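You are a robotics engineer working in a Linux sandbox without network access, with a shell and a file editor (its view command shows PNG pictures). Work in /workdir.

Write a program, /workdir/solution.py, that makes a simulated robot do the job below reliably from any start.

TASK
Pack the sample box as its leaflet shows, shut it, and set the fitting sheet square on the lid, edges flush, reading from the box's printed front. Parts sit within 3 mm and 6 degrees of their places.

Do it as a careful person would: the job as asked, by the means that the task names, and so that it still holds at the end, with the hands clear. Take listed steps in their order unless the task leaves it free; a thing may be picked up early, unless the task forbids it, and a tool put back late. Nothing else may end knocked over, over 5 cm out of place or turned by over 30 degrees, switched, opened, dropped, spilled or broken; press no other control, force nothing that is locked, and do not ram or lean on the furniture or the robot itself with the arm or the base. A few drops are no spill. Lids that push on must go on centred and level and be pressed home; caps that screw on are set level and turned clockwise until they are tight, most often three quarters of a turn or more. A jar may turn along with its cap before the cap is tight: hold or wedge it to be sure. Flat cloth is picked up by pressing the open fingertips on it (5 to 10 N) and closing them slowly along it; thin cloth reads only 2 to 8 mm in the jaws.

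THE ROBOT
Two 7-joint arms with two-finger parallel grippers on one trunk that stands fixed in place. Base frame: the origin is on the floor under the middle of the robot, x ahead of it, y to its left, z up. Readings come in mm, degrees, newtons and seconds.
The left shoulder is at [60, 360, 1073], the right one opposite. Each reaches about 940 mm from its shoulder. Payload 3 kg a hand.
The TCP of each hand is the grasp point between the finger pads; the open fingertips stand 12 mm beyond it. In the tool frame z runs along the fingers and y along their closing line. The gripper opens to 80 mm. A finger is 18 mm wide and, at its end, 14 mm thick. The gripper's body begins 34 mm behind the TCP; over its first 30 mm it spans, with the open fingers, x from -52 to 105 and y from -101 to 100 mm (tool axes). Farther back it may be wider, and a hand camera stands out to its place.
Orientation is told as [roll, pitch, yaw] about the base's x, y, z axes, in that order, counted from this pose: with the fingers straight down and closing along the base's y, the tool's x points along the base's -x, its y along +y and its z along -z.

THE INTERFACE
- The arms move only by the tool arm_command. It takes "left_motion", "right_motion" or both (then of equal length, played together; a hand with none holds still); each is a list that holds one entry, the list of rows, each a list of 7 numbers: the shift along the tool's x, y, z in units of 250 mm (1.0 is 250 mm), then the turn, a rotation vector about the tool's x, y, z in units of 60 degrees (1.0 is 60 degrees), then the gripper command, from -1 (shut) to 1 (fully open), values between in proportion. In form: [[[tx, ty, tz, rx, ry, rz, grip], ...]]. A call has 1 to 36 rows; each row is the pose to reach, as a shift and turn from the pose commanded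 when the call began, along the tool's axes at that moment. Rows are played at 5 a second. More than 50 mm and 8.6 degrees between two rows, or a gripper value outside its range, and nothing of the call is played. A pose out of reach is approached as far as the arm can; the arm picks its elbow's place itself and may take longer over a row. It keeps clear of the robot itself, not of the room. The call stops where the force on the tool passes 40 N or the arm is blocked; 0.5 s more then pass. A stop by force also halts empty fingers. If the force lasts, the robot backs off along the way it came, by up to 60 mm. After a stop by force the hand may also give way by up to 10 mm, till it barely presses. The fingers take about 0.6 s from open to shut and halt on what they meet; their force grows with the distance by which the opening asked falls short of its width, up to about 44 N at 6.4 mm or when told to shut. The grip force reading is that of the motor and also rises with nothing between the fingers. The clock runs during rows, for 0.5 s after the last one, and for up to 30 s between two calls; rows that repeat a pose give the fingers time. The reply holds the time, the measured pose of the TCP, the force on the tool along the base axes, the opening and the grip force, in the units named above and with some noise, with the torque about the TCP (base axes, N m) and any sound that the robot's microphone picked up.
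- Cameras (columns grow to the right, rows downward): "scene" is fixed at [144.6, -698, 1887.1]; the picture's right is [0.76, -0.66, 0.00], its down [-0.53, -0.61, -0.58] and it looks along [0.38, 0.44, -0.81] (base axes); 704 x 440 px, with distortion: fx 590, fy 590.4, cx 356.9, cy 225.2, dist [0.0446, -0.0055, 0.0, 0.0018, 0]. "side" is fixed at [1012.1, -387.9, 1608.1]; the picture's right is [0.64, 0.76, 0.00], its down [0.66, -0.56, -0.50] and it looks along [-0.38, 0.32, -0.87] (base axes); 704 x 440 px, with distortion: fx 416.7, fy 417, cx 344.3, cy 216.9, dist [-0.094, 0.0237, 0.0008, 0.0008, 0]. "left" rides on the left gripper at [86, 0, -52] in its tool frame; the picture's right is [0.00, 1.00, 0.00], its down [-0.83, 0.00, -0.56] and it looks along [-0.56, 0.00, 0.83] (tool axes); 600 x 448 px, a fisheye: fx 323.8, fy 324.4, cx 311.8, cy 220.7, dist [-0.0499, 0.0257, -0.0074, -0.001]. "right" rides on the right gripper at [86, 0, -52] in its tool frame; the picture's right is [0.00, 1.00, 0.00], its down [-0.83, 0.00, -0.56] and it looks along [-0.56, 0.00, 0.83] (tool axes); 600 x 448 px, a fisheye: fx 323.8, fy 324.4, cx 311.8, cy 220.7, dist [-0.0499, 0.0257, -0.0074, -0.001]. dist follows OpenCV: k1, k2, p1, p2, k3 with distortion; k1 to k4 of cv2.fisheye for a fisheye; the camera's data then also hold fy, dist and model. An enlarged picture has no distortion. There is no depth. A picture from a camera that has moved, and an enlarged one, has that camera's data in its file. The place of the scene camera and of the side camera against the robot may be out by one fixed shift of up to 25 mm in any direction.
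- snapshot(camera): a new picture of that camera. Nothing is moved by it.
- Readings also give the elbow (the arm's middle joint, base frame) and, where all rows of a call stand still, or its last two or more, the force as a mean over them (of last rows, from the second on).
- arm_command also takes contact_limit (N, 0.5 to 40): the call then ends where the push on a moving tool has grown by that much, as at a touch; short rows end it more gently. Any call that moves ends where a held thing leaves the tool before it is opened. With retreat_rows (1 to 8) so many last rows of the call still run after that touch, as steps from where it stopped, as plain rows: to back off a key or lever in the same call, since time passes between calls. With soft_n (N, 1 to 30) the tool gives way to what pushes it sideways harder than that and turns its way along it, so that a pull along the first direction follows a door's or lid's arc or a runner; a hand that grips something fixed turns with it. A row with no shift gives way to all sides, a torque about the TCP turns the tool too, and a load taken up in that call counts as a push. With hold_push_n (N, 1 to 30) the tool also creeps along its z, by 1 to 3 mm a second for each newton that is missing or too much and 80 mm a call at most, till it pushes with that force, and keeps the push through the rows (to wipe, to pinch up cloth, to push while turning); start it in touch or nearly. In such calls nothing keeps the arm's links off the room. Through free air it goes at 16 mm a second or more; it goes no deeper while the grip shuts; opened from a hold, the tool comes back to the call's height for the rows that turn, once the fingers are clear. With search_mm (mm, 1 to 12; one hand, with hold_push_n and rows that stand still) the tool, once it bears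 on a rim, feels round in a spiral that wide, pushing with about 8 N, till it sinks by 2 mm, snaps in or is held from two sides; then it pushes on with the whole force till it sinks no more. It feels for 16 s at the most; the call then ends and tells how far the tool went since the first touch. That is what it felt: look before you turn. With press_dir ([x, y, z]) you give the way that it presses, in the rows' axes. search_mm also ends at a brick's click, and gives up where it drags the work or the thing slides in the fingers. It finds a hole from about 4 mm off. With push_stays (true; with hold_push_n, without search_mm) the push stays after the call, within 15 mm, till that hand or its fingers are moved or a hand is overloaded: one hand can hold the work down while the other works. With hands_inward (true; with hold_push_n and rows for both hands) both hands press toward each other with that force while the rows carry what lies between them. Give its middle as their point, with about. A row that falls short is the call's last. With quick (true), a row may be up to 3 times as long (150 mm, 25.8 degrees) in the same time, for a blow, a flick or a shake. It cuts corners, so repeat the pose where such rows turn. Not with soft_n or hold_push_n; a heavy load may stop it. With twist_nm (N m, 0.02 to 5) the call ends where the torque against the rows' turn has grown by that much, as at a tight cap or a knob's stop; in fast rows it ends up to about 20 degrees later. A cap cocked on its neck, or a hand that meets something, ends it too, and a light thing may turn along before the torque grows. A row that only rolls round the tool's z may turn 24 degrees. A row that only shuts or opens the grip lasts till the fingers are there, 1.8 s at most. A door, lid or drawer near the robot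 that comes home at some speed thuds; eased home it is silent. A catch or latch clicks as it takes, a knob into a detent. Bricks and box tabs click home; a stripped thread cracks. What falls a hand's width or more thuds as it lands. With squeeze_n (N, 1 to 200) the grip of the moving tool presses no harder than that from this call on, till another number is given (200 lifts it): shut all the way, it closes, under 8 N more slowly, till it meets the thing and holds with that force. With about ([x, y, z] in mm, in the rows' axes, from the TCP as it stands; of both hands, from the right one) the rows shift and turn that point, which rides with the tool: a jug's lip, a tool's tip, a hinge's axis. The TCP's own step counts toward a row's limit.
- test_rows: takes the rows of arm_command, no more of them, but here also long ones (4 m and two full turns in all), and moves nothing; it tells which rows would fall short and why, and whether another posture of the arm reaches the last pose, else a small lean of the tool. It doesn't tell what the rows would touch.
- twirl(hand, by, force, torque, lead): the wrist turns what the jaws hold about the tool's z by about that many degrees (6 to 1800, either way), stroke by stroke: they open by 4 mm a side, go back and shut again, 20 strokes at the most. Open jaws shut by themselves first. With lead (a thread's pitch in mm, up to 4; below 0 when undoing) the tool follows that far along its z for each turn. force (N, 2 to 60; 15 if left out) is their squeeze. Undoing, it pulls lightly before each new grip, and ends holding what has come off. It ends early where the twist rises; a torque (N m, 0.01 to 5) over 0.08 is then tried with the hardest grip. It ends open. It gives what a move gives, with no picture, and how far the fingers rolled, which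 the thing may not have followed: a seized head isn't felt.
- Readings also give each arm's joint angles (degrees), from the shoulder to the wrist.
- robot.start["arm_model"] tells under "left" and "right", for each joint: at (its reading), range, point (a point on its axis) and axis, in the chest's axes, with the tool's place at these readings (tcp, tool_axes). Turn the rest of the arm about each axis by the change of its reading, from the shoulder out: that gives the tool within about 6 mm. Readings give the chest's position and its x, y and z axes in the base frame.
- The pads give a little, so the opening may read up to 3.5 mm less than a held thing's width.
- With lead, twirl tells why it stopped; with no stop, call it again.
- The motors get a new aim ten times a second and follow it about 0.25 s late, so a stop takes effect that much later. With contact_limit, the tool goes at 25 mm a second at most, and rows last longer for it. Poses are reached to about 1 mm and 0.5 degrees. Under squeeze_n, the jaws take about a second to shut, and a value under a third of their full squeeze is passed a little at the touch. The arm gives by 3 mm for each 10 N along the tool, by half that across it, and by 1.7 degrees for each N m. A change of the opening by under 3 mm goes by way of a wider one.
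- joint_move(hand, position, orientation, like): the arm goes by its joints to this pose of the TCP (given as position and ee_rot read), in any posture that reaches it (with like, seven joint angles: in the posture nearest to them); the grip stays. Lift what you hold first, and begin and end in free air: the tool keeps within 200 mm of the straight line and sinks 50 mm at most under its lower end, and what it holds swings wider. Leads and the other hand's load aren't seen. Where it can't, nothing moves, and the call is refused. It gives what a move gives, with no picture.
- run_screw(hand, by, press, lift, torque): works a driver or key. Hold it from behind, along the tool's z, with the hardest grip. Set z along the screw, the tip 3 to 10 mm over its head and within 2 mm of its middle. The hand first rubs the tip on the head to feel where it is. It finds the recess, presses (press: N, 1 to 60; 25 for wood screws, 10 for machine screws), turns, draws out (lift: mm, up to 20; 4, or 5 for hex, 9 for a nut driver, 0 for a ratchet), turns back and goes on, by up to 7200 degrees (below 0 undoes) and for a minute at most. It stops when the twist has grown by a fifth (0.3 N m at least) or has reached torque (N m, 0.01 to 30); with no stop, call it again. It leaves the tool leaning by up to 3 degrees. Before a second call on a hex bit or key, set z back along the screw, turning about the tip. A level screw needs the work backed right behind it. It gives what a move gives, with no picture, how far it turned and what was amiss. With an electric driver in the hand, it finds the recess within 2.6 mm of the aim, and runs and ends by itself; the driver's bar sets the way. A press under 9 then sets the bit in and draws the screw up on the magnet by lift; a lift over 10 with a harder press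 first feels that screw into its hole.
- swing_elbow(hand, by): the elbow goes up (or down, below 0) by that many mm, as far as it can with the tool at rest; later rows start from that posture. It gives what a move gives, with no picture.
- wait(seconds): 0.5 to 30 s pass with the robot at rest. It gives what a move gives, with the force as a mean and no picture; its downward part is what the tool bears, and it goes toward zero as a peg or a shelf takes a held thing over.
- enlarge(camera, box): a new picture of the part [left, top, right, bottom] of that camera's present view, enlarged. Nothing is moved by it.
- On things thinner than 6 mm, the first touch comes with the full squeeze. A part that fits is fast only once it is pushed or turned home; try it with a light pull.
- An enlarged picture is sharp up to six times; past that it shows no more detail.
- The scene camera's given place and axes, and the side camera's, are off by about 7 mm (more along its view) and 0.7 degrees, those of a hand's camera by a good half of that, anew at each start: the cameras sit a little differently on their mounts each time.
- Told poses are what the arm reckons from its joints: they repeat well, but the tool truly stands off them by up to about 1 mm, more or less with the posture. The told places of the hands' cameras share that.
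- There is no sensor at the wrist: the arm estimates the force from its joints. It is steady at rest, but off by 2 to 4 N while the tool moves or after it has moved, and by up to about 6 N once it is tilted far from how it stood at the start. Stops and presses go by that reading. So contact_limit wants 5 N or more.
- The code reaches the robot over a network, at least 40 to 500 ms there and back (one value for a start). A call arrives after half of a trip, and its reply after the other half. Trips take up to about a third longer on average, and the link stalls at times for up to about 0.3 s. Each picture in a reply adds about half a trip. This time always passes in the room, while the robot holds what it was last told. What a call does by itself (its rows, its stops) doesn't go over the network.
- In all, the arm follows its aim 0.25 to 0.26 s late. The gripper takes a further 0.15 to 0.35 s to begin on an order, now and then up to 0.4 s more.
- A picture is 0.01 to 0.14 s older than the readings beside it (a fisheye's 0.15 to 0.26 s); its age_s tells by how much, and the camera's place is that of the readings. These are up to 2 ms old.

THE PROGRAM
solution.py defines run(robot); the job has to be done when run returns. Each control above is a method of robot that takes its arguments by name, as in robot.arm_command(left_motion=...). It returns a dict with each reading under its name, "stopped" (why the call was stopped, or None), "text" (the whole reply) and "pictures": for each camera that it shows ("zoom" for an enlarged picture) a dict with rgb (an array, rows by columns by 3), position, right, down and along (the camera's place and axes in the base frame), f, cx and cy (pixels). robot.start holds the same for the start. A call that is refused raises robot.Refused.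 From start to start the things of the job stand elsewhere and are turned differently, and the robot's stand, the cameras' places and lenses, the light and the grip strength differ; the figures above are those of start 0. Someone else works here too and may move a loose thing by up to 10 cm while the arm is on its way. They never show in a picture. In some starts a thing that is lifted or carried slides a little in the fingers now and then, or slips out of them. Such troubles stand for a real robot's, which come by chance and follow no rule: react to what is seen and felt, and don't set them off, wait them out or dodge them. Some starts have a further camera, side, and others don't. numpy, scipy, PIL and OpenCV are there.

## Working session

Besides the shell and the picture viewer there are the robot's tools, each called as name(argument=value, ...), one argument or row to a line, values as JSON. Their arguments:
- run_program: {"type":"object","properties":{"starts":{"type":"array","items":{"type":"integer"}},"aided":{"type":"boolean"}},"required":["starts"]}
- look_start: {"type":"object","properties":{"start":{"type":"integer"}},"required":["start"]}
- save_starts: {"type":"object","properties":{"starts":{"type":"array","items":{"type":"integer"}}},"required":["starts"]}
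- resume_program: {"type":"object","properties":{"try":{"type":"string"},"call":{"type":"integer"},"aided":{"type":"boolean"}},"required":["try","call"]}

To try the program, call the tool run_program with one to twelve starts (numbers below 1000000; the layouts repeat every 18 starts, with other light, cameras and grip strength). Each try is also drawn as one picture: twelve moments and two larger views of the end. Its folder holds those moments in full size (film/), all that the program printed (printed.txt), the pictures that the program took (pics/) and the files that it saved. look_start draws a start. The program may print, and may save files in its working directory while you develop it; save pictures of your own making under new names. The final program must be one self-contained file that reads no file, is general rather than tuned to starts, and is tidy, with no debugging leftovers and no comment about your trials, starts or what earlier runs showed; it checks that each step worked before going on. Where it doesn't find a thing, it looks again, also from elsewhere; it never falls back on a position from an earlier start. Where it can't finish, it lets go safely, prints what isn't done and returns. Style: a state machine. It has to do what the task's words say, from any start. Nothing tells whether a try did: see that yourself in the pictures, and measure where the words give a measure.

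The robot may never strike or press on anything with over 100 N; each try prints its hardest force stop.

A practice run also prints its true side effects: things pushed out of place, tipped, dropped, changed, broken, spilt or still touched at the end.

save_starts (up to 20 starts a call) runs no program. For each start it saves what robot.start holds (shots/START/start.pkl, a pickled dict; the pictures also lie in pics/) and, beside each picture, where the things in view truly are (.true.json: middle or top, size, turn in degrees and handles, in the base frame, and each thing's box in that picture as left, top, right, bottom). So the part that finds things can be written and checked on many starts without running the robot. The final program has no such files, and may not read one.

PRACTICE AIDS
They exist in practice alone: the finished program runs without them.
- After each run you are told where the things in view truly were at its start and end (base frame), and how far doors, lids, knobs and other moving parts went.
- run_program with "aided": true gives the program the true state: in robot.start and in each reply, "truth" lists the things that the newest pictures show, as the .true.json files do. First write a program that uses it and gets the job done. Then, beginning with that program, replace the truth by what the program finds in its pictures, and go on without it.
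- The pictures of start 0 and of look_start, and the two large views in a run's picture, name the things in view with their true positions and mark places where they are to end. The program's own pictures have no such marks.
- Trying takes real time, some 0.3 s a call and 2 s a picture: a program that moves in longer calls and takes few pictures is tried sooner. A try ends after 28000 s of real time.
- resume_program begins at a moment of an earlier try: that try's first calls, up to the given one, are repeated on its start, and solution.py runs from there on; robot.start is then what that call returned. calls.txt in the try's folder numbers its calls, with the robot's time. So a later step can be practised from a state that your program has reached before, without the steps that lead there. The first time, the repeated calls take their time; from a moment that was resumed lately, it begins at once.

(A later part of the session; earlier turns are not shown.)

run_program(
  starts=[237,238,239,240,241,242,243,244,245,246,247,248],
  aided=true,
)

```text
start 237: the program ran to its end; ended at 569 s after 322 calls; force stops 0; side effects: none; picture: runs/062_start237/film.png
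truly, at the start (base frame, mm): white sample box middle [579.0, -33.0, 759.0], turned -92.0 degrees; sample rail middle [772.0, -231.0, 740.0], turned -19.0 degrees; large show block middle [655.0, -207.0, 743.0], turned -68.0 degrees; medium show block middle [628.0, -340.0, 741.0], turned 100.0 degrees; small show block middle [767.0, 10.0, 740.0], turned 89.0 degrees; yellow grease pot middle [482.0, -233.0, 744.0], turned -100.0 degrees; white cap pot middle [507.0, -377.0, 743.0], turned 55.0 degrees; orange seal pack middle [557.0, -210.0, 742.0], turned -161.0 degrees; fitting sheet middle [750.0, 175.0, 765.0], turned -3.0 degrees; green magnet head middle [634.0, -438.0, 781.0], turned -90.0 degrees; blue camera head middle [572.0, -438.0, 779.0], turned -90.0 degrees; red probe head middle [696.0, -438.0, 775.0], turned -90.0 degrees; tool block middle [665.0, -438.0, 763.0], turned -90.0 degrees; yellow nozzle head middle [758.0, -438.0, 776.0], turned -90.0 degrees; dock post middle [645.0, -528.0, 775.0], turned -94.0 degrees; sheet rest middle [750.0, 175.0, 747.0], turned -87.0 degrees
truly, at the end (base frame, mm): white sample box middle [584.0, -35.0, 759.0], turned -92.0 degrees; sample rail middle [630.0, -38.0, 764.0], turned 88.0 degrees; large show block middle [585.0, 22.0, 767.0], turned -92.0 degrees; medium show block middle [583.0, -48.0, 765.0], turned -92.0 degrees; small show block middle [581.0, -107.0, 764.0], turned 87.0 degrees; yellow grease pot middle [539.0, 29.0, 768.0], turned 19.0 degrees; white cap pot middle [533.0, -95.0, 767.0], turned -126.0 degrees; orange seal pack middle [534.0, -34.0, 766.0], turned -92.0 degrees; fitting sheet middle [584.0, -36.0, 791.0], turned -92.0 degrees; blue camera head middle [572.0,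 -438.0, 779.0], turned -90.0 degrees; green magnet head middle [634.0, -438.0, 781.0], turned -90.0 degrees; red probe head middle [696.0, -438.0, 775.0], turned -90.0 degrees; dock post middle [645.0, -528.0, 775.0], turned -94.0 degrees; tool block middle [665.0, -438.0, 763.0], turned -90.0 degrees
truly, parts that move: sample box lid turns from 0 (shut) to 150 (open) degrees: 150 at the start, -0 to 150 on the way, -0 at the end
Done.

start 238: the program ran to its end; ended at 554 s after 282 calls; force stops 0; side effects: none; picture: runs/062_start238/film.png
truly, at the start (base frame, mm): white sample box middle [585.0, -50.0, 759.0], turned -93.0 degrees; sample rail middle [812.0, -141.0, 740.0], turned -111.0 degrees; large show block middle [708.0, -214.0, 743.0], turned -62.0 degrees; medium show block middle [492.0, -218.0, 741.0], turned 134.0 degrees; small show block middle [809.0, -305.0, 740.0], turned -28.0 degrees; yellow grease pot middle [652.0, -363.0, 744.0], turned 39.0 degrees; white cap pot middle [656.0, -304.0, 743.0], turned -178.0 degrees; orange seal pack middle [563.0, -263.0, 742.0], turned -98.0 degrees; fitting sheet middle [660.0, 163.0, 765.0], turned 5.0 degrees; blue camera head middle [572.0, -438.0, 779.0], turned -90.0 degrees; green magnet head middle [634.0, -438.0, 781.0], turned -90.0 degrees; sheet rest middle [660.0, 163.0, 747.0], turned -79.0 degrees; red probe head middle [696.0, -438.0, 775.0], turned -90.0 degrees; tool block middle [665.0, -438.0, 763.0], turned -90.0 degrees; sample box lid middle [731.0, -57.0, 827.0], turned to 150.0 degrees (shut 0.0, open 150.0); yellow nozzle head middle [758.0, -438.0, 776.0], turned -90.0 degrees
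truly, at the end (base frame, mm): white sample box middle [589.0, -51.0, 759.0], turned -93.0 degrees; sample rail middle [635.0, -54.0, 764.0], turned -93.0 degrees; large show block middle [592.0, 6.0, 767.0], turned -93.0 degrees; medium show block middle [587.0, -64.0, 765.0], turned 87.0 degrees; small show block middle [585.0, -122.0, 764.0], turned 87.0 degrees; yellow grease pot middle [544.0, 14.0, 768.0], turned -66.0 degrees; white cap pot middle [537.0, -111.0, 767.0], turned -59.0 degrees; orange seal pack middle [539.0, -49.0, 766.0], turned 86.0 degrees; fitting sheet middle [589.0, -52.0, 791.0], turned -93.0 degrees; blue camera head middle [572.0, -438.0, 779.0], turned -90.0 degrees; green magnet head middle [634.0, -438.0, 781.0], turned -90.0 degrees; red probe head middle [696.0, -438.0, 775.0], turned -90.0 degrees; dock post middle [645.0, -528.0, 775.0], turned -94.0 degrees; tool block middle [665.0, -438.0, 763.0], turned -90.0 degrees
truly, parts that move: sample box lid turns from 0 (shut) to 150 (open) degrees: 150 at the start, -0 to 150 on the way, -0 at the end
Done.

start 239: the program ran to its end; ended at 659 s after 355 calls; force stops 0; side effects: none; picture: runs/062_start239/film.png
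truly, at the start (base frame, mm): white sample box middle [594.0, -115.0, 759.0], turned -87.0 degrees; sample rail middle [746.0, -264.0, 740.0], turned -101.0 degrees; large show block middle [523.0, -403.0, 743.0], turned 91.0 degrees; medium show block middle [656.0, -305.0, 741.0], turned -19.0 degrees; small show block middle [835.0, -163.0, 740.0], turned -90.0 degrees; yellow grease pot middle [839.0, -402.0, 744.0], turned 160.0 degrees; white cap pot middle [513.0, -329.0, 743.0], turned 43.0 degrees; orange seal pack middle [586.0, -296.0, 742.0], turned -74.0 degrees; fitting sheet middle [617.0, 108.0, 765.0], turned -5.0 degrees; blue camera head middle [572.0, -488.0, 779.0], turned -90.0 degrees; green magnet head middle [634.0, -488.0, 781.0], turned -90.0 degrees; red probe head middle [696.0, -488.0, 775.0], turned -90.0 degrees; tool block middle [665.0, -488.0, 763.0], turned -90.0 degrees; dock post middle [645.0, -578.0, 775.0], turned -94.0 degrees; yellow nozzle head middle [758.0, -488.0, 776.0], turned -90.0 degrees; sheet rest middle [617.0, 108.0, 747.0], turned -89.0 degrees
truly, at the end (base frame, mm): white sample box middle [599.0, -116.0, 759.0], turned -88.0 degrees; sample rail middle [644.0, -115.0, 764.0], turned -88.0 degrees; large show block middle [598.0, -58.0, 767.0], turned -88.0 degrees; medium show block middle [600.0, -129.0, 765.0], turned 91.0 degrees; small show block middle [602.0, -188.0, 764.0], turned -88.0 degrees; yellow grease pot middle [549.0, -55.0, 768.0], turned -36.0 degrees; white cap pot middle [553.0, -180.0, 767.0], turned 176.0 degrees; orange seal pack middle [549.0, -118.0, 766.0], turned 92.0 degrees; fitting sheet middle [599.0, -116.0, 791.0], turned -88.0 degrees; blue camera head middle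 [572.0, -488.0, 779.0], turned -90.0 degrees; green magnet head middle [634.0, -488.0, 781.0], turned -90.0 degrees; red probe head middle [696.0, -488.0, 775.0], turned -90.0 degrees; tool block middle [665.0, -488.0, 763.0], turned -90.0 degrees; green block pack middle [585.0, 586.0, 748.0], turned -4.0 degrees; dock post middle [645.0, -578.0, 775.0], turned -94.0 degrees
truly, parts that move: sample box lid turns from 0 (shut) to 150 (open) degrees: 150 at the start, -0 to 150 on the way, -0 at the end
Done.

start 240: the program ran to its end; ended at 600 s after 316 calls; force stops 0; side effects: none; picture: runs/062_start240/film.png
truly, at the start (base frame, mm): white sample box middle [621.0, -54.0, 759.0], turned -91.0 degrees; sample rail middle [830.0, -331.0, 740.0], turned -45.0 degrees; large show block middle [637.0, -220.0, 743.0], turned 55.0 degrees; medium show block middle [777.0, -99.0, 741.0], turned -148.0 degrees; small show block middle [680.0, -318.0, 740.0], turned -113.0 degrees; yellow grease pot middle [484.0, -215.0, 744.0], turned 28.0 degrees; white cap pot middle [487.0, -340.0, 743.0], turned 71.0 degrees; orange seal pack middle [484.0, -138.0, 742.0], turned -115.0 degrees; fitting sheet middle [600.0, 154.0, 765.0], turned 1.0 degrees; blue camera head middle [572.0, -438.0, 779.0], turned -90.0 degrees; green magnet head middle [634.0, -438.0, 781.0], turned -90.0 degrees; sheet rest middle [600.0, 154.0, 747.0], turned -83.0 degrees; red probe head middle [696.0, -438.0, 775.0], turned -90.0 degrees; sample box lid middle [767.0, -55.0, 827.0], turned to 150.0 degrees (shut 0.0, open 150.0); dock post middle [645.0, -528.0, 775.0], turned -94.0 degrees; tool block middle [665.0, -438.0, 763.0], turned -90.0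 degrees
truly, at the end (base frame, mm): white sample box middle [626.0, -56.0, 759.0], turned -91.0 degrees; sample rail middle [674.0, -56.0, 764.0], turned -91.0 degrees; large show block middle [627.0, 2.0, 767.0], turned 89.0 degrees; yellow grease pot middle [579.0, 7.0, 768.0], turned 147.0 degrees; orange seal pack middle [576.0, -55.0, 766.0], turned 89.0 degrees; fitting sheet middle [626.0, -57.0, 791.0], turned -91.0 degrees; blue camera head middle [572.0, -438.0, 779.0], turned -90.0 degrees; green magnet head middle [634.0, -438.0, 781.0], turned -90.0 degrees; red probe head middle [696.0, -438.0, 775.0], turned -90.0 degrees; dock post middle [645.0, -528.0, 775.0], turned -94.0 degrees; tool block middle [665.0, -438.0, 763.0], turned -90.0 degrees
truly, parts that move: sample box lid turns from 0 (shut) to 150 (open) degrees: 150 at the start, -0 to 150 on the way, -0 at the end
Done.

start 241: the program ran to its end; ended at 595 s after 343 calls; force stops 0; side effects: none; picture: runs/062_start241/film.png
truly, at the start (base frame, mm): white sample box middle [576.0, -79.0, 759.0], turned -88.0 degrees; sample rail middle [842.0, -341.0, 740.0], turned -137.0 degrees; large show block middle [758.0, -136.0, 743.0], turned 132.0 degrees; medium show block middle [497.0, -338.0, 741.0], turned 147.0 degrees; small show block middle [730.0, -273.0, 740.0], turned -91.0 degrees; yellow grease pot middle [647.0, -291.0, 744.0], turned 23.0 degrees; white cap pot middle [570.0, -375.0, 743.0], turned 40.0 degrees; orange seal pack middle [524.0, -247.0, 742.0], turned 21.0 degrees; fitting sheet middle [726.0, 159.0, 765.0], turned -6.0 degrees; sample box lid middle [722.0, -73.0, 827.0], turned to 150.0 degrees (shut 0.0, open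 150.0); sheet rest middle [726.0, 159.0, 747.0], turned -90.0 degrees; blue camera head middle [572.0, -438.0, 779.0], turned -90.0 degrees; green magnet head middle [634.0, -438.0, 781.0], turned -90.0 degrees; red probe head middle [696.0, -438.0, 775.0], turned -90.0 degrees; tool block middle [665.0, -438.0, 763.0], turned -90.0 degrees; dock post middle [645.0, -528.0, 775.0], turned -94.0 degrees
truly, at the end (base frame, mm): white sample box middle [578.0, -80.0, 759.0], turned -89.0 degrees; sample rail middle [625.0, -80.0, 764.0], turned -89.0 degrees; large show block middle [577.0, -22.0, 767.0], turned 91.0 degrees; medium show block middle [578.0, -93.0, 765.0], turned -89.0 degrees; small show block middle [579.0, -152.0, 764.0], turned -89.0 degrees; yellow grease pot middle [530.0, -19.0, 768.0], turned 156.0 degrees; white cap pot middle [532.0, -143.0, 767.0], turned -51.0 degrees; orange seal pack middle [530.0, -81.0, 766.0], turned 91.0 degrees; fitting sheet middle [578.0, -81.0, 791.0], turned -89.0 degrees; blue camera head middle [572.0, -438.0, 779.0], turned -90.0 degrees; green magnet head middle [634.0, -438.0, 781.0], turned -90.0 degrees; red probe head middle [696.0, -438.0, 775.0], turned -90.0 degrees; dock post middle [645.0, -528.0, 775.0], turned -94.0 degrees; tool block middle [665.0, -438.0, 763.0], turned -90.0 degrees
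truly, parts that move: sample box lid turns from 0 (shut) to 150 (open) degrees: 150 at the start, -0 to 150 on the way, -0 at the end
Done.

start 242: the program ran to its end; ended at 587 s after 354 calls; force stops 0; side effects: none; picture: runs/062_start242/film.png
truly, at the start (base frame, mm): white sample box middle [621.0, -33.0, 759.0], turned -83.0 degrees; sample rail middle [794.0, -274.0, 740.0], turned 100.0 degrees; large show block middle [716.0, -212.0, 743.0], turned -67.0 degrees; medium show block middle [510.0, -344.0, 741.0], turned 4.0 degrees; small show block middle [621.0, -208.0, 740.0], turned 87.0 degrees; yellow grease pot middle [496.0, -194.0, 744.0], turned -152.0 degrees; white cap pot middle [636.0, -328.0, 743.0], turned 80.0 degrees; orange seal pack middle [569.0, -259.0, 742.0], turned 96.0 degrees; fitting sheet middle [659.0, 192.0, 765.0], turned 5.0 degrees; blue camera head middle [572.0, -438.0, 779.0], turned -90.0 degrees; green magnet head middle [634.0, -438.0, 781.0], turned -90.0 degrees; red probe head middle [696.0, -438.0, 775.0], turned -90.0 degrees; tool block middle [665.0, -438.0, 763.0], turned -90.0 degrees; sheet rest middle [659.0, 192.0, 747.0], turned -79.0 degrees; sample box lid middle [766.0, -14.0, 827.0], turned to 150.0 degrees (shut 0.0, open 150.0); yellow nozzle head middle [758.0, -438.0, 776.0], turned -90.0 degrees
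truly, at the end (base frame, mm): white sample box middle [626.0, -32.0, 759.0], turned -83.0 degrees; sample rail middle [672.0, -27.0, 764.0], turned 98.0 degrees; large show block middle [620.0, 26.0, 767.0], turned -83.0 degrees; medium show block middle [628.0, -45.0, 765.0], turned -83.0 degrees; small show block middle [636.0, -103.0, 764.0], turned 98.0 degrees; yellow grease pot middle [571.0, 24.0, 768.0], turned -24.0 degrees; white cap pot middle [587.0, -99.0, 767.0], turned 4.0 degrees; orange seal pack middle [578.0, -38.0, 766.0], turned -82.0 degrees; fitting sheet middle [626.0, -32.0, 791.0], turned -83.0 degrees; blue camera head middle [572.0, -438.0, 779.0], turned -90.0 degrees; green magnet head middle [634.0, -438.0, 781.0], turned -90.0 degrees; red probe head middle [696.0, -438.0, 775.0], turned -90.0 degrees; dock post middle [645.0, -528.0, 775.0], turned -94.0 degrees; tool block middle [665.0, -438.0, 763.0], turned -90.0 degrees
truly, parts that move: sample box lid turns from 0 (shut) to 150 (open) degrees: 150 at the start, -0 to 150 on the way, -0 at the end
The white pot slipped out of the fingers. | Done.

start 243: the program ran to its end; ended at 832 s after 416 calls; force stops 0; side effects: none; picture: runs/062_start243/film.png
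truly, at the start (base frame, mm): white sample box middle [566.0, 49.0, 759.0], turned -98.0 degrees; sample rail middle [793.0, -226.0, 740.0], turned 123.0 degrees; large show block middle [582.0, -233.0, 743.0], turned -129.0 degrees; medium show block middle [499.0, -233.0, 741.0], turned -157.0 degrees; small show block middle [770.0, -46.0, 740.0], turned -33.0 degrees; yellow grease pot middle [685.0, -278.0, 744.0], turned 114.0 degrees; white cap pot middle [488.0, -102.0, 743.0], turned 99.0 degrees; orange seal pack middle [643.0, -113.0, 742.0], turned -64.0 degrees; fitting sheet middle [680.0, 290.0, 765.0], turned 17.0 degrees; green magnet head middle [634.0, -338.0, 781.0], turned -90.0 degrees; blue camera head middle [572.0, -338.0, 779.0], turned -90.0 degrees; red probe head middle [696.0, -338.0, 775.0], turned -90.0 degrees; tool block middle [665.0, -338.0, 763.0], turned -90.0 degrees; yellow nozzle head middle [758.0, -338.0, 776.0], turned -90.0 degrees; dock post middle [645.0, -428.0, 775.0], turned -94.0 degrees; sheet rest middle [680.0, 290.0, 747.0], turned -67.0 degrees
truly, at the end (base frame, mm): white sample box middle [569.0, 47.0, 759.0], turned -99.0 degrees; sample rail middle [614.0, 39.0, 764.0], turned 81.0 degrees; large show block middle [577.0, 104.0, 767.0], turned -98.0 degrees; medium show block middle [567.0, 34.0, 765.0], turned -99.0 degrees; small show block middle [558.0, -24.0, 764.0], turned -99.0 degrees; yellow grease pot middle [531.0, 116.0, 768.0], turned 3.0 degrees; white cap pot middle [513.0, -7.0, 767.0], turned -111.0 degrees; orange seal pack middle [521.0, 54.0, 766.0], turned 81.0 degrees; fitting sheet middle [569.0, 46.0, 791.0], turned -99.0 degrees; blue camera head middle [572.0, -338.0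, 779.0], turned -90.0 degrees; green magnet head middle [634.0, -338.0, 781.0], turned -90.0 degrees; dock post middle [645.0, -428.0, 775.0], turned -94.0 degrees; red probe head middle [696.0, -338.0, 775.0], turned -90.0 degrees; tool block middle [665.0, -338.0, 763.0], turned -90.0 degrees
truly, parts that move: sample box lid turns from 0 (shut) to 150 (open) degrees: 150 at the start, -0 to 150 on the way, -0 at the end
The rail slipped out of the fingers. | The medium block slipped out of the fingers. | Done.

start 244: the program ran to its end; ended at 602 s after 374 calls; force stops 0; side effects: none; picture: runs/062_start244/film.png
truly, at the start (base frame, mm): white sample box middle [596.0, -53.0, 759.0], turned -79.0 degrees; sample rail middle [791.0, -312.0, 740.0], turned -91.0 degrees; large show block middle [691.0, -271.0, 743.0], turned -142.0 degrees; medium show block middle [866.0, -290.0, 741.0], turned -96.0 degrees; small show block middle [597.0, -349.0, 740.0], turned 125.0 degrees; yellow grease pot middle [477.0, -316.0, 744.0], turned -56.0 degrees; white cap pot middle [744.0, -357.0, 743.0], turned -140.0 degrees; orange seal pack middle [585.0, -265.0, 742.0], turned -101.0 degrees; fitting sheet middle [615.0, 190.0, 765.0], turned -17.0 degrees; sheet rest middle [615.0, 190.0, 747.0], turned -101.0 degrees; sample box lid middle [739.0, -25.0, 827.0], turned to 150.0 degrees (shut 0.0, open 150.0); blue camera head middle [572.0, -438.0, 779.0], turned -90.0 degrees; green magnet head middle [634.0, -438.0, 781.0], turned -90.0 degrees; red probe head middle [696.0, -438.0, 775.0], turned -90.0 degrees; tool block middle [665.0, -438.0, 763.0], turned -90.0 degrees; dock post middle [645.0, -528.0, 775.0], turned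 -94.0 degrees
truly, at the end (base frame, mm): white sample box middle [597.0, -53.0, 759.0], turned -79.0 degrees; sample rail middle [641.0, -44.0, 764.0], turned 101.0 degrees; large show block middle [585.0, 3.0, 767.0], turned -79.0 degrees; medium show block middle [600.0, -65.0, 765.0], turned 101.0 degrees; small show block middle [609.0, -123.0, 764.0], turned -79.0 degrees; yellow grease pot middle [538.0, -1.0, 768.0], turned -101.0 degrees; white cap pot middle [563.0, -122.0, 767.0], turned -35.0 degrees; orange seal pack middle [548.0, -62.0, 766.0], turned -79.0 degrees; fitting sheet middle [597.0, -54.0, 791.0], turned -79.0 degrees; blue camera head middle [572.0, -438.0, 779.0], turned -90.0 degrees; green magnet head middle [634.0, -438.0, 781.0], turned -90.0 degrees; red probe head middle [696.0, -438.0, 775.0], turned -90.0 degrees; dock post middle [645.0, -528.0, 775.0], turned -94.0 degrees; tool block middle [665.0, -438.0, 763.0], turned -90.0 degrees
truly, parts that move: sample box lid turns from 0 (shut) to 150 (open) degrees: 150 at the start, -0 to 150 on the way, -0 at the end
Done.

start 245: the program ran to its end; ended at 593 s after 339 calls; force stops 0; side effects: none; picture: runs/062_start245/film.png
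truly, at the start (base frame, mm): white sample box middle [680.0, -100.0, 759.0], turned -90.0 degrees; sample rail middle [887.0, -326.0, 740.0], turned 106.0 degrees; large show block middle [844.0, -188.0, 743.0], turned 173.0 degrees; medium show block middle [589.0, -347.0, 741.0], turned 142.0 degrees; small show block middle [637.0, -421.0, 740.0], turned -40.0 degrees; yellow grease pot middle [747.0, -336.0, 744.0], turned -125.0 degrees; white cap pot middle [602.0, -282.0, 743.0], turned -22.0 degrees; orange seal pack middle [697.0, -260.0, 742.0], turned -13.0 degrees; fitting sheet middle [750.0, 128.0, 765.0], turned -17.0 degrees; blue camera head middle [672.0, -488.0, 779.0], turned -90.0 degrees; green magnet head middle [734.0, -488.0, 781.0], turned -90.0 degrees; red probe head middle [796.0, -488.0, 775.0], turned -90.0 degrees; tool block middle [765.0, -488.0, 763.0], turned -90.0 degrees; sheet rest middle [750.0, 128.0, 747.0], turned -101.0 degrees; dock post middle [745.0, -578.0, 775.0], turned -94.0 degrees; yellow nozzle head middle [858.0, -488.0, 776.0], turned -90.0 degrees
truly, at the end (base frame, mm): white sample box middle [682.0, -101.0, 759.0], turned -91.0 degrees; sample rail middle [728.0, -102.0, 764.0], turned 89.0 degrees; large show block middle [683.0, -43.0, 767.0], turned 90.0 degrees; medium show block middle [683.0, -114.0, 765.0], turned -91.0 degrees; small show block middle [682.0, -173.0, 764.0], turned 89.0 degrees; yellow grease pot middle [636.0, -39.0, 768.0], turned 9.0 degrees; white cap pot middle [634.0, -162.0, 767.0], turned 98.0 degrees; orange seal pack middle [633.0, -101.0, 766.0], turned 89.0 degrees; fitting sheet middle [684.0, -101.0, 791.0], turned -91.0 degrees; blue camera head middle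 [672.0, -488.0, 779.0], turned -90.0 degrees; green magnet head middle [734.0, -488.0, 781.0], turned -90.0 degrees
truly, parts that move: sample box lid turns from 0 (shut) to 150 (open) degrees: 150 at the start, -0 to 150 on the way, -0 at the end
Done.

start 246: the program ran to its end; ended at 480 s after 285 calls; force stops 0; side effects: none; picture: runs/062_start246/film.png
truly, at the start (base frame, mm): white sample box middle [631.0, 101.0, 759.0], turned -91.0 degrees; sample rail middle [791.0, -196.0, 740.0], turned 8.0 degrees; large show block middle [474.0, -37.0, 743.0], turned -151.0 degrees; medium show block middle [656.0, -186.0, 741.0], turned 20.0 degrees; small show block middle [471.0, -143.0, 740.0], turned 117.0 degrees; yellow grease pot middle [643.0, -86.0, 744.0], turned -89.0 degrees; white cap pot middle [512.0, 44.0, 743.0], turned 7.0 degrees; orange seal pack middle [569.0, -101.0, 742.0], turned 142.0 degrees; fitting sheet middle [707.0, 348.0, 765.0], turned 8.0 degrees; sheet rest middle [707.0, 348.0, 747.0], turned -76.0 degrees; blue camera head middle [572.0, -288.0, 779.0], turned -90.0 degrees; green magnet head middle [634.0, -288.0, 781.0], turned -90.0 degrees; sample box lid middle [777.0, 97.0, 827.0], turned to 150.0 degrees (shut 0.0, open 150.0); red probe head middle [696.0, -288.0, 775.0], turned -90.0 degrees; tool block middle [665.0, -288.0, 763.0], turned -90.0 degrees; yellow nozzle head middle [758.0, -288.0, 776.0], turned -90.0 degrees
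truly, at the end (base frame, mm): white sample box middle [635.0, 101.0, 759.0], turned -92.0 degrees; sample rail middle [681.0, 100.0, 764.0], turned 88.0 degrees; large show block middle [637.0, 159.0, 767.0], turned -92.0 degrees; medium show block middle [634.0, 89.0, 765.0], turned 88.0 degrees; small show block middle [632.0, 30.0, 764.0], turned 88.0 degrees; yellow grease pot middle [591.0, 165.0, 768.0], turned 15.0 degrees; white cap pot middle [585.0, 41.0, 767.0], turned 6.0 degrees; orange seal pack middle [587.0, 103.0, 766.0], turned -92.0 degrees; fitting sheet middle [636.0, 101.0, 791.0], turned -92.0 degrees; blue camera head middle [572.0, -288.0, 779.0], turned -90.0 degrees; green magnet head middle [634.0, -288.0, 781.0], turned -90.0 degrees; dock post middle [645.0, -378.0, 775.0], turned -94.0 degrees; red probe head middle [696.0, -288.0, 775.0], turned -90.0 degrees; dock beam middle [560.0, -598.0, 747.0], turned -90.0 degrees; tool block middle [665.0, -288.0, 763.0], turned -90.0 degrees; beam rest middle [560.0, -598.0, 736.0], turned -90.0 degrees
truly, parts that move: sample box lid turns from 0 (shut) to 150 (open) degrees: 150 at the start, -0 to 150 on the way, -0 at the end
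Done.

start 247: the program ran to its end; ended at 558 s after 348 calls; force stops 0; side effects: none; picture: runs/062_start247/film.png
truly, at the start (base frame, mm): white sample box middle [607.0, 49.0, 759.0], turned -90.0 degrees; sample rail middle [881.0, -265.0, 740.0], turned 42.0 degrees; large show block middle [484.0, -164.0, 743.0], turned 172.0 degrees; medium show block middle [588.0, -228.0, 741.0], turned 165.0 degrees; small show block middle [608.0, -138.0, 740.0], turned -72.0 degrees; yellow grease pot middle [755.0, -25.0, 744.0], turned -23.0 degrees; white cap pot middle [775.0, -192.0, 743.0], turned -119.0 degrees; orange seal pack middle [488.0, -4.0, 742.0], turned -60.0 degrees; fitting sheet middle [705.0, 288.0, 765.0], turned 10.0 degrees; green magnet head middle [634.0, -338.0, 781.0], turned -90.0 degrees; blue camera head middle [572.0, -338.0, 779.0], turned -90.0 degrees; red probe head middle [696.0, -338.0, 775.0], turned -90.0 degrees; sample box lid middle [753.0, 49.0, 827.0], turned to 150.0 degrees (shut 0.0, open 150.0); tool block middle [665.0, -338.0, 763.0], turned -90.0 degrees; yellow nozzle head middle [758.0, -338.0, 776.0], turned -90.0 degrees; sheet rest middle [705.0, 288.0, 747.0], turned -74.0 degrees
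truly, at the end (base frame, mm): white sample box middle [612.0, 43.0, 759.0], turned -90.0 degrees; sample rail middle [657.0, 44.0, 764.0], turned 90.0 degrees; large show block middle [612.0, 100.0, 767.0], turned -90.0 degrees; medium show block middle [613.0, 30.0, 765.0], turned 91.0 degrees; small show block middle [613.0, -30.0, 764.0], turned -90.0 degrees; yellow grease pot middle [564.0, 104.0, 768.0], turned 101.0 degrees; white cap pot middle [565.0, -20.0, 767.0], turned 1.0 degrees; orange seal pack middle [563.0, 42.0, 766.0], turned 90.0 degrees; fitting sheet middle [612.0, 42.0, 791.0], turned -89.0 degrees; blue camera head middle [572.0, -338.0, 779.0], turned -90.0 degrees; green magnet head middle [634.0, -338.0, 781.0], turned -90.0 degrees; dock post middle [645.0, -428.0, 775.0], turned -94.0 degrees; red probe head middle [696.0, -338.0, 775.0], turned -90.0 degrees; tool block middle [665.0, -338.0, 763.0], turned -90.0 degrees
truly, parts that move: sample box lid turns from 0 (shut) to 150 (open) degrees: 150 at the start, -0 to 150 on the way, -0 at the end
Done.

start 248: the program ran to its end; ended at 640 s after 355 calls; force stops 0; side effects: none; picture: runs/062_start248/film.png
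truly, at the start (base frame, mm): white sample box middle [584.0, -34.0, 759.0], turned -88.0 degrees; sample rail middle [782.0, -248.0, 740.0], turned -90.0 degrees; large show block middle [812.0, -92.0, 743.0], turned -71.0 degrees; medium show block middle [564.0, -302.0, 741.0], turned 44.0 degrees; small show block middle [731.0, -247.0, 740.0], turned -43.0 degrees; yellow grease pot middle [723.0, -158.0, 744.0], turned -150.0 degrees; white cap pot middle [522.0, -233.0, 743.0], turned 65.0 degrees; orange seal pack middle [649.0, -242.0, 742.0], turned 27.0 degrees; fitting sheet middle [610.0, 192.0, 765.0], turned -14.0 degrees; green magnet head middle [634.0, -438.0, 781.0], turned -90.0 degrees; sheet rest middle [610.0, 192.0, 747.0], turned -98.0 degrees; blue camera head middle [572.0, -438.0, 779.0], turned -90.0 degrees; red probe head middle [696.0, -438.0, 775.0], turned -90.0 degrees; tool block middle [665.0, -438.0, 763.0], turned -90.0 degrees; yellow nozzle head middle [758.0, -438.0, 776.0], turned -90.0 degrees; dock post middle [645.0, -528.0, 775.0], turned -94.0 degrees
truly, at the end (base frame, mm): white sample box middle [587.0, -36.0, 759.0], turned -89.0 degrees; sample rail middle [633.0, -36.0, 764.0], turned -89.0 degrees; large show block middle [585.0, 21.0, 767.0], turned -89.0 degrees; medium show block middle [587.0, -49.0, 765.0], turned 92.0 degrees; small show block middle [588.0, -108.0, 764.0], turned -89.0 degrees; yellow grease pot middle [538.0, 25.0, 768.0], turned 134.0 degrees; white cap pot middle [541.0, -100.0, 767.0], turned -176.0 degrees; orange seal pack middle [537.0, -38.0, 766.0], turned -89.0 degrees; fitting sheet middle [587.0, -36.0, 791.0], turned -89.0 degrees; blue camera head middle [572.0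, -438.0, 779.0], turned -90.0 degrees; green magnet head middle [634.0, -438.0, 781.0], turned -90.0 degrees; red probe head middle [696.0, -438.0, 775.0], turned -90.0 degrees; dock post middle [645.0, -528.0, 775.0], turned -94.0 degrees; tool block middle [665.0, -438.0, 763.0], turned -90.0 degrees
truly, parts that move: sample box lid turns from 0 (shut) to 150 (open) degrees: 150 at the start, -0 to 150 on the way, -0 at the end
Done.
```

```bash
cd /workdir && cat tools/final.py | head -40; python3 tools/final.py 62 2>&1 | tail -20; for d in runs/062_start*; do echo $d $(grep -o "^#[0-9]* t=[0-9]* [a-z_]*" $d/log.txt | awk '{print $3}' | sort | uniq -c | awk '$2!="pick"&&$2!="close_on"&&$2!="survey"&&$2!="inspect"&&$2!="shut_lid"&&$2!="scoop_sheet"{printf "%s:%s ",$2,$1}') STOP:$(grep -c STOP $d/log.txt) short:$(grep -c short $d/log.txt) heard:$(grep heard $d/log.txt | cut -c8-60 | tr '\n' ';'); done
```

```text
import sys; sys.path.insert(0,'/workdir/tools')
from rv import *
TN={'rail':'sample rail','small block':'small show block','medium block':'medium show block','large block':'large show block','white pot':'white cap pot','orange pack':'orange seal pack','yellow pot':'yellow grease pot'}
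for d in sorted(sum((glob.glob(f'/workdir/runs/{int(r):03d}_start*') for r in sys.argv[1:]),[])):
    if not names(d): continue
    T={}
    for n in names(d)[::-1]:
        t={x['name']:x for x in meta(d,n)['truth'] or []}
        if 'white sample box' not in t: continue
        for p in PARTS:
            if p not in T and TN[p.name] in t and t[TN[p.name]]['centre'][2]>755:
                b=t['white sample box']; box=shift(*b['centre'][:2],TABLE)@turn(z=b['yaw']+90); x=t[TN[p.name]]
                T[p]=(carry(inverse(box),x['centre'])[:2]-p.pocket,x['tilt'])
    print(d.split('/')[-1],*[f"{p.name[:3]}({T[p][0][0]:.1f},{T[p][0][1]:.1f}{'' if T[p][1]<1 else ' T'+str(T[p][1])})" for p in PARTS if p in T])
062_start237 rai(0.1,-1.4) sma(-0.5,-0.1) med(-0.5,-0.0) lar(-1.0,-1.0) whi(-1.9,0.3) ora(-1.0,-0.7) yel(-0.2,0.4)
062_start238 rai(0.1,-0.6) sma(-0.3,0.9) med(-1.3,-0.1) lar(0.0,-0.9) whi(-1.8,-0.6) ora(-1.0,-0.6) yel(-1.3,0.6)
062_start239 rai(-1.0,-0.6) sma(0.5,-0.1) med(0.5,-0.0) lar(1.0,-0.0) whi(-1.2,-0.4) ora(-1.0,-0.3) yel(-0.8,0.7)
062_start240 rai(2.0,0.8) sma(0.3,-0.0) med(-0.8,-0.0) lar(-0.0,0.0) whi(-0.9,0.2) ora(-1.0,0.1) yel(-1.1,0.2)
062_start241 rai(1.0,-0.8) sma(-0.3,-0.0) med(-0.2,0.0) lar(0.0,0.0) whi(-0.1,-0.2) ora(1.0,-0.2) yel(0.1,-0.2)
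062_start242 rai(0.3,-0.6) sma(1.3,0.3) med(0.4,-0.1) lar(1.1,0.3) whi(0.1,0.3) ora(0.6,-0.1) yel(-0.8,0.3)
062_start243 rai(-0.3,-0.9) sma(0.2,0.2) med(0.1,-0.2) lar(-1.0,-0.5) whi(0.1,-0.1) ora(0.5,-0.6) yel(-1.3,0.2)
062_start244 rai(-1.1,0.4) sma(-1.6,1.0) med(0.7,0.6) lar(-1.1,-0.7) whi(0.5,0.8) ora(-0.8,0.5) yel(-1.0,0.3)
062_start245 rai(0.0,-0.2) sma(1.3,0.0) med(1.2,0.0) lar(-0.0,0.0) whi(0.1,0.2) ora(0.0,-0.9) yel(-0.1,-0.8)
062_start246 rai(0.0,0.6) sma(-0.5,0.9) med(-0.6,1.0) lar(-0.0,0.0) whi(-0.9,0.3) ora(1.0,0.3) yel(0.8,0.4)
062_start247 rai(-1.0,1.0) sma(1.0,-1.0) med(1.0,0.0) lar(0.0,-1.0) whi(0.0,-1.0) ora(0.0,-1.0) yel(-1.0,-1.0)
062_start248 rai(-0.0,-0.8) sma(-0.3,-0.0) med(-0.2,0.0) lar(-1.0,-1.0) whi(-0.1,-1.2) ora(-1.0,-1.1) yel(-0.9,-0.2)
runs/062_start237 centre_rail:1 hold_lid:1 lay_sheet:1 locate_sheet:2 open_lid:1 pack:7 press_lid:1 search:1 set_aside:1 square_sheet:3 STOP:3 short:3 heard:heard click;
runs/062_start238 centre_rail:1 drag:1 lay_sheet:1 locate_sheet:2 pack:7 press_lid:1 set_aside:1 square_sheet:1 STOP:2 short:3 heard:heard click;
runs/062_start239 centre_rail:1 drag:1 examine:2 hold_lid:1 lay_sheet:1 locate_sheet:2 open_lid:1 pack:8 press_lid:1 set_aside:2 square_sheet:2 withdraw:1 STOP:1 short:2 heard:heard click;
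runs/062_start240 centre_rail:1 hold_lid:1 lay_sheet:1 locate_sheet:2 open_lid:1 pack:7 press_lid:1 search:1 set_aside:1 square_sheet:2 STOP:2 short:2 heard:heard click;
runs/062_start241 centre_rail:2 hold_lid:1 lay_sheet:1 locate_sheet:2 open_lid:1 pack:7 press_lid:1 set_aside:2 square_sheet:3 STOP:3 short:3 heard:heard click;
runs/062_start242 centre_rail:1 dropped:1 examine:4 lay_sheet:1 locate_sheet:2 pack:8 press_lid:1 set_aside:2 square_sheet:3 withdraw:1 STOP:5 short:5 heard:heard click;
runs/062_start243 centre_rail:2 dropped:2 examine:3 hold_lid:1 lay_sheet:1 locate_sheet:2 open_lid:1 pack:8 press_lid:1 set_aside:4 square_sheet:2 withdraw:1 STOP:9 short:9 heard:eard thud;heard click;
runs/062_start244 centre_rail:2 check_landing:1 examine:1 lay_sheet:1 locate_sheet:2 pack:9 press_lid:1 square_sheet:4 withdraw:1 STOP:12 short:12 heard:heard click;
runs/062_start245 centre_rail:2 hold_lid:1 lay_sheet:1 locate_sheet:2 open_lid:1 pack:7 press_lid:1 set_aside:1 square_sheet:4 STOP:6 short:6 heard:heard click;
runs/062_start246 centre_rail:2 lay_sheet:1 locate_sheet:2 pack:7 press_lid:1 square_sheet:3 STOP:3 short:3 heard:heard click;
runs/062_start247 centre_rail:1 hold_lid:1 lay_sheet:1 locate_sheet:2 open_lid:1 pack:8 press_lid:1 set_aside:2 square_sheet:4 withdraw:1 STOP:4 short:4 heard:heard click;
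runs/062_start248 centre_rail:1 examine:1 hold_lid:1 lay_sheet:1 locate_sheet:2 open_lid:1 pack:8 press_lid:1 set_aside:2 square_sheet:3 withdraw:1 STOP:3 short:3 heard:heard click;
```

```bash
cd /workdir && grep -v "short \|fixtures\|   find" runs/062_start244/log.txt | cut -c1-190 | sed -n 1,125p
```

```text
#0 t=0 survey 
   v011 no box
   v022 sheet [-231.93   64.43  -25.55] [  -0.     -0.   -118.04]
#22 t=37 pick rail r
   elbow [-19.7, -36.1, 11.9, 148.1, 7.6, 67.5, -12.8]
   v027 no box
#27 t=58 close_on  -91 [ 0.  0. -0.] jaws 36.0 out [0. 0. 1.]
   grip 19.8
   v035 no box
   v035 held w 19.8 d [ 0.49 -0.3  -0.01] [ 0.03 -0.07 -0.16] 
#35 t=68 pack rail r
   v037 held w 19.8 d [-0.28 -0.19  0.1 ] [ 0.01  0.06 -0.03] in box [ 0.97  2.12 49.14] [ -0.5   16.03 179.13]
   v040 held w 19.8 d [-0.01 -0.06  0.01] [0.   0.01 0.01] in box [-0.51  1.24 15.97] [  0.07  15.37 179.18]
   v043 held w 19.8 d [-0.    0.01 -0.02] [-0.   -0.01  0.  ] in box [0.94 2.4  3.26] [   0.13  -16.01 -179.03]
   v047 pocket [ 0.42  2.92 -0.04] [-0.04 -0.01  0.01]
Packed the rail.
#47 t=88 centre_rail 
   v057 pocket [0.37 0.95 0.03] [-0.   -0.01 -0.01]
#57 t=105 centre_rail 
#57 t=105 pick small block r
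   elbow [14.3, 41.9, 17.3, 82.1, -4.0, 80.7, 19.9]
   v061 no box
#61 t=110 close_on  -55 [ -0. -16.  -0.] jaws 42.0 out [0. 0. 1.]
   grip 25.8
   v069 no box
   v069 held w 25.8 d [-0.18 -0.57 -0.12] [ 0.08  0.48 -0.18] 
#69 t=120 pack small block r
   v071 held w 25.8 d [ 0.28 -0.12 -0.1 ] [ 0.05  0.07 -0.02] in box [-1.13  0.65 46.7 ] [ -0.13   6.14 179.47]
   v074 held w 25.8 d [ 0.43 -0.07 -0.02] [-0.03 -0.21  0.  ] in box [-1.39  0.09 15.62] [   0.05   -0.29 -179.84]
  #76 STOP in row 4 (right hand): the force on the tool changed by as much as 
   v077 held w 25.8 d [ 0.16 -0.   -0.08] [-0.03 -0.53  0.  ] in box [0.45 0.18 9.8 ] [ -0.86  -0.49 179.97]
  #80 STOP in row 4 (right hand): the force on the tool changed by as much as 
   v081 held w 25.8 d [-0.23 -0.03  0.  ] [-0.02  0.34 -0.02] in box [0.63 0.53 9.65] [  -0.85    0.48 -179.96]
  #84 STOP in row 4 (right hand): the force on the tool changed by as much as 
   v085 held w 25.8 d [ 0.08 -0.01 -0.01] [-0.    0.05 -0.02] in box [ 1.45  1.03 10.  ] [ -0.21  -0.61 179.96]
  #88 STOP in row 3 (right hand): the force on the tool changed by as much as 
   v089 held w 25.8 d [-0.11  0.03 -0.02] [-0.04  0.06  0.03] in box [-1.35  1.19 10.01] [  0.31  -0.08 179.96]
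  #92 STOP in row 3 (right hand): the force on the tool changed by as much as 
   v093 held w 25.8 d [ 0.22 -0.   -0.11] [-0.02 -0.95 -0.  ] in box [1.67 0.64 9.64] [ -1.7    0.44 179.97]
  #96 STOP in row 3 (right hand): the force on the tool changed by as much as 
   v097 held w 25.8 d [-0.32 -0.01  0.  ] [-0.03  0.47 -0.  ] in box [-2.37  0.67 10.01] [  0.79  -0.05 179.95]
#98 t=153 withdraw 
   v100 held w 25.8 d [ 0.02  0.01 -0.06] [-0.04 -0.24  0.02] in box [-2.01  0.82 64.36] [  0.3   -0.16 179.83]
#100 t=155 pack small block r
   v102 held w 25.8 d [ 0.09 -0.   -0.04] [-0.01 -0.06  0.01] in box [ 0.67 -0.12 47.22] [  0.22  -0.22 179.81]
   v105 held w 25.8 d [ 0.28 -0.02 -0.04] [-0.04 -0.    0.02] in box [-0.32  0.27 15.89] [ -0.35   0.21 179.78]
   v108 held w 25.8 d [-0.18  0.01 -0.03] [ 0.01  0.41 -0.  ] in box [0.09 0.75 6.07] [  -0.6     0.08 -179.84]
   v112 pocket [ 0.67  0.99 -0.01] [-0.    0.09  0.05]
Packed the small block.
#112 t=168 pick medium block r
   elbow [-0.6, 30.2, 21.8, 118.5, 9.1, 31.4, -90.6]
   v116 no box
#116 t=174 close_on  -6 [ 0. -8. -0.] jaws 66.0 out [0. 0. 1.]
   grip 49.8
   v124 no box
   v124 held w 49.8 d [ 1.03 -0.71 -0.04] [ 0.18  0.32 -0.09] 
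#124 t=185 pack medium block r
   v126 held w 49.8 d [ 0.33 -0.03  0.  ] [-0.   -0.55  0.01] in box [-2.    0.95 48.73] [ -0.07   4.85 179.53]
   v129 held w 49.8 d [ 0.02  0.04 -0.05] [ 0.02 -0.16  0.  ] in box [-0.43  1.37 15.16] [   0.22   -6.47 -179.57]
   v132 held w 49.8 d [-0.04 -0.01 -0.01] [-0.02 -0.09 -0.03] in box [-0.54  0.03  8.2 ] [  0.02   6.41 179.74]
   v136 pocket None
   v139 pocket None
   doubt medium block [599. -65. 766.] truth ([598.0, -66.0, 770.0], 101.0, 18)
#139 t=213 examine 
   settle medium block [598. -66. 770.] z [-0.29 -0.06  0.95] turns 0 truth ([598.0, -66.0, 770.0], 101.0, 18)
#148 t=233 check_landing 
   v151 pocket None
#151 t=254 pick medium block r
#154 t=258 close_on  11 [-5.  0.  0.] jaws 61.13473859637591 out [0. 0. 1.]
   grip 50.4
   v162 held w 50.4 d [-0.22 -1.33 -0.28] [-2.52 -0.43 -0.33] in box [-0.79  0.58 59.63] [-17.79   0.02  -0.13]
#162 t=268 pack medium block r
   v164 held w 50.4 d [ 0.1  -0.03 -0.01] [-0.07 -0.07  0.04] in box [-0.4   1.32 47.39] [-3.91  0.15  0.02]
   v167 held w 50.4 d [-0.05 -0.01  0.07] [-0.03  0.06 -0.01] in box [-0.06  0.69 16.08] [-4.15 -0.22 -0.02]
   v170 held w 50.4 d [-0.14 -0.    0.04] [ 0.   -0.36  0.01] in box [ 0.26 -1.14  6.08] [-0.28 -0.12  0.04]
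   v174 pocket [ 0.24 -0.78 -0.05] [-0.03  0.    0.09]
Packed the medium block.
#174 t=282 pick large block r
   v177 no box
#177 t=285 close_on  38 [-0. -0.  0.] jaws 60.00000000000001 out [0. 0. 1.]
   grip 43.8
   v185 held w 43.8 d [-0.83 -0.44 -0.17] [ 0.18 -0.46 -0.03] in box [-290.68  -49.62   31.07] [ -0.12  -0.39 -63.92]
#185 t=296 pack large block r
   v187 held w 43.8 d [-0.04  0.   -0.03] [0.04 0.02 0.1 ] in box [ 0.59  0.89 47.51] [-0.42  0.06 -0.16]
   v190 held w 43.8 d [ 0.06  0.   -0.1 ] [ 0.04 -0.18  0.04] in box [ 0.18 -0.05 15.75] [-0.01 -0.31 -0.06]
   v193 held w 43.8 d [0.   0.   0.07] [-0.01  0.19  0.  ] in box [-0.87  1.02  6.22] [-0.05 -0.09 -0.04]
   v197 pocket [-0.54  0.78 -0.04] [-0.01  0.12  0.07]
Packed the large block.
#197 t=312 pick white pot r
   v200 no box
#200 t=319 close_on  -94 [ 0. -8.  0.] jaws 42.0 out [0. 0. 1.]
   grip 25.0
   v208 no box
   v208 held w 25.0 d [ 0.58 -1.29  0.2 ] [-2.08  1.48  0.08] 
#208 t=329 pack white pot r
   v210 held w 25.0 d [ 0.15 -0.06  0.01] [-0.04  0.07  0.01] in box [ 0.52  0.45 47.53] [  0.35   0.08 -90.13]
   v213 held w 25.0 d [-0.33 -0.06  0.06] [ 0.   -0.14 -0.  ] in box [-0.02 -0.62 15.1 ] [ -0.29   0.01 -90.02]
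  #215 STOP in row 4 (right hand): the force on the tool changed by as much as 
   v216 no box
   v216 held w 25.0 d [ 0.08 -0.08 -0.  ] [ 0.02 -0.12 -0.  ] 
  #219 STOP in row 3 (right hand): the force on the tool changed by as much as 
   v220 no box
   v220 held w 25.0 d [ 0.03 -0.07 -0.02] [ 0.02 -0.13 -0.  ] 
  #223 STOP in row 3 (right hand): the force on the tool changed by as much as 
   v224 no box
   v224 held w 25.0 d [ 0.07 -0.06 -0.01] [ 0.01 -0.13 -0.  ] 
   v228 no box
   v228 held w 25.0 d [ 0.19 -0.01  0.01] [-0.   -0.09  0.  ] 
   v232 pocket [0.31 0.61 0.01] [-0.03  0.   -0.  ]
Packed the white pot.
#232 t=358 pick orange pack r
   v235 no box
#235 t=361 close_on  -11 [ 0. -0.  0.] jaws 66.0 out [0. 0. 1.]
   grip 48.6
   v243 no box
   v243 held w 48.6 d [-0.61 -0.37  0.01] [ 0.17  0.44 -0.08] 
#243 t=372 pack orange pack r
   v245 held w 48.6 d [ 0.06 -0.08 -0.06] [ 0.03 -0.34 -0.  ] in box [ 0.45  0.06 47.73] [-0.77  0.01 -0.05]
   v248 held w 48.6 d [-0.13 -0.02 -0.04] [-0.03 -0.12  0.02] in box [-0.32 -0.24 15.17] [-0.16  0.02 -0.04]
   v251 held w 48.6 d [ 0.42  0.   -0.04] [-0.03 -0.6   0.03] in box [0.41 0.41 2.02] [-0.31  0.    0.33]
   v255 pocket [0.4  0.84 0.01] [0.02 0.   0.15]
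Packed the orange pack.
#255 t=387 pick yellow pot r
   v258 no box
#258 t=390 close_on  56 [ 0. -0.  0.] jaws 48.0 out [0. 0. 1.]
```

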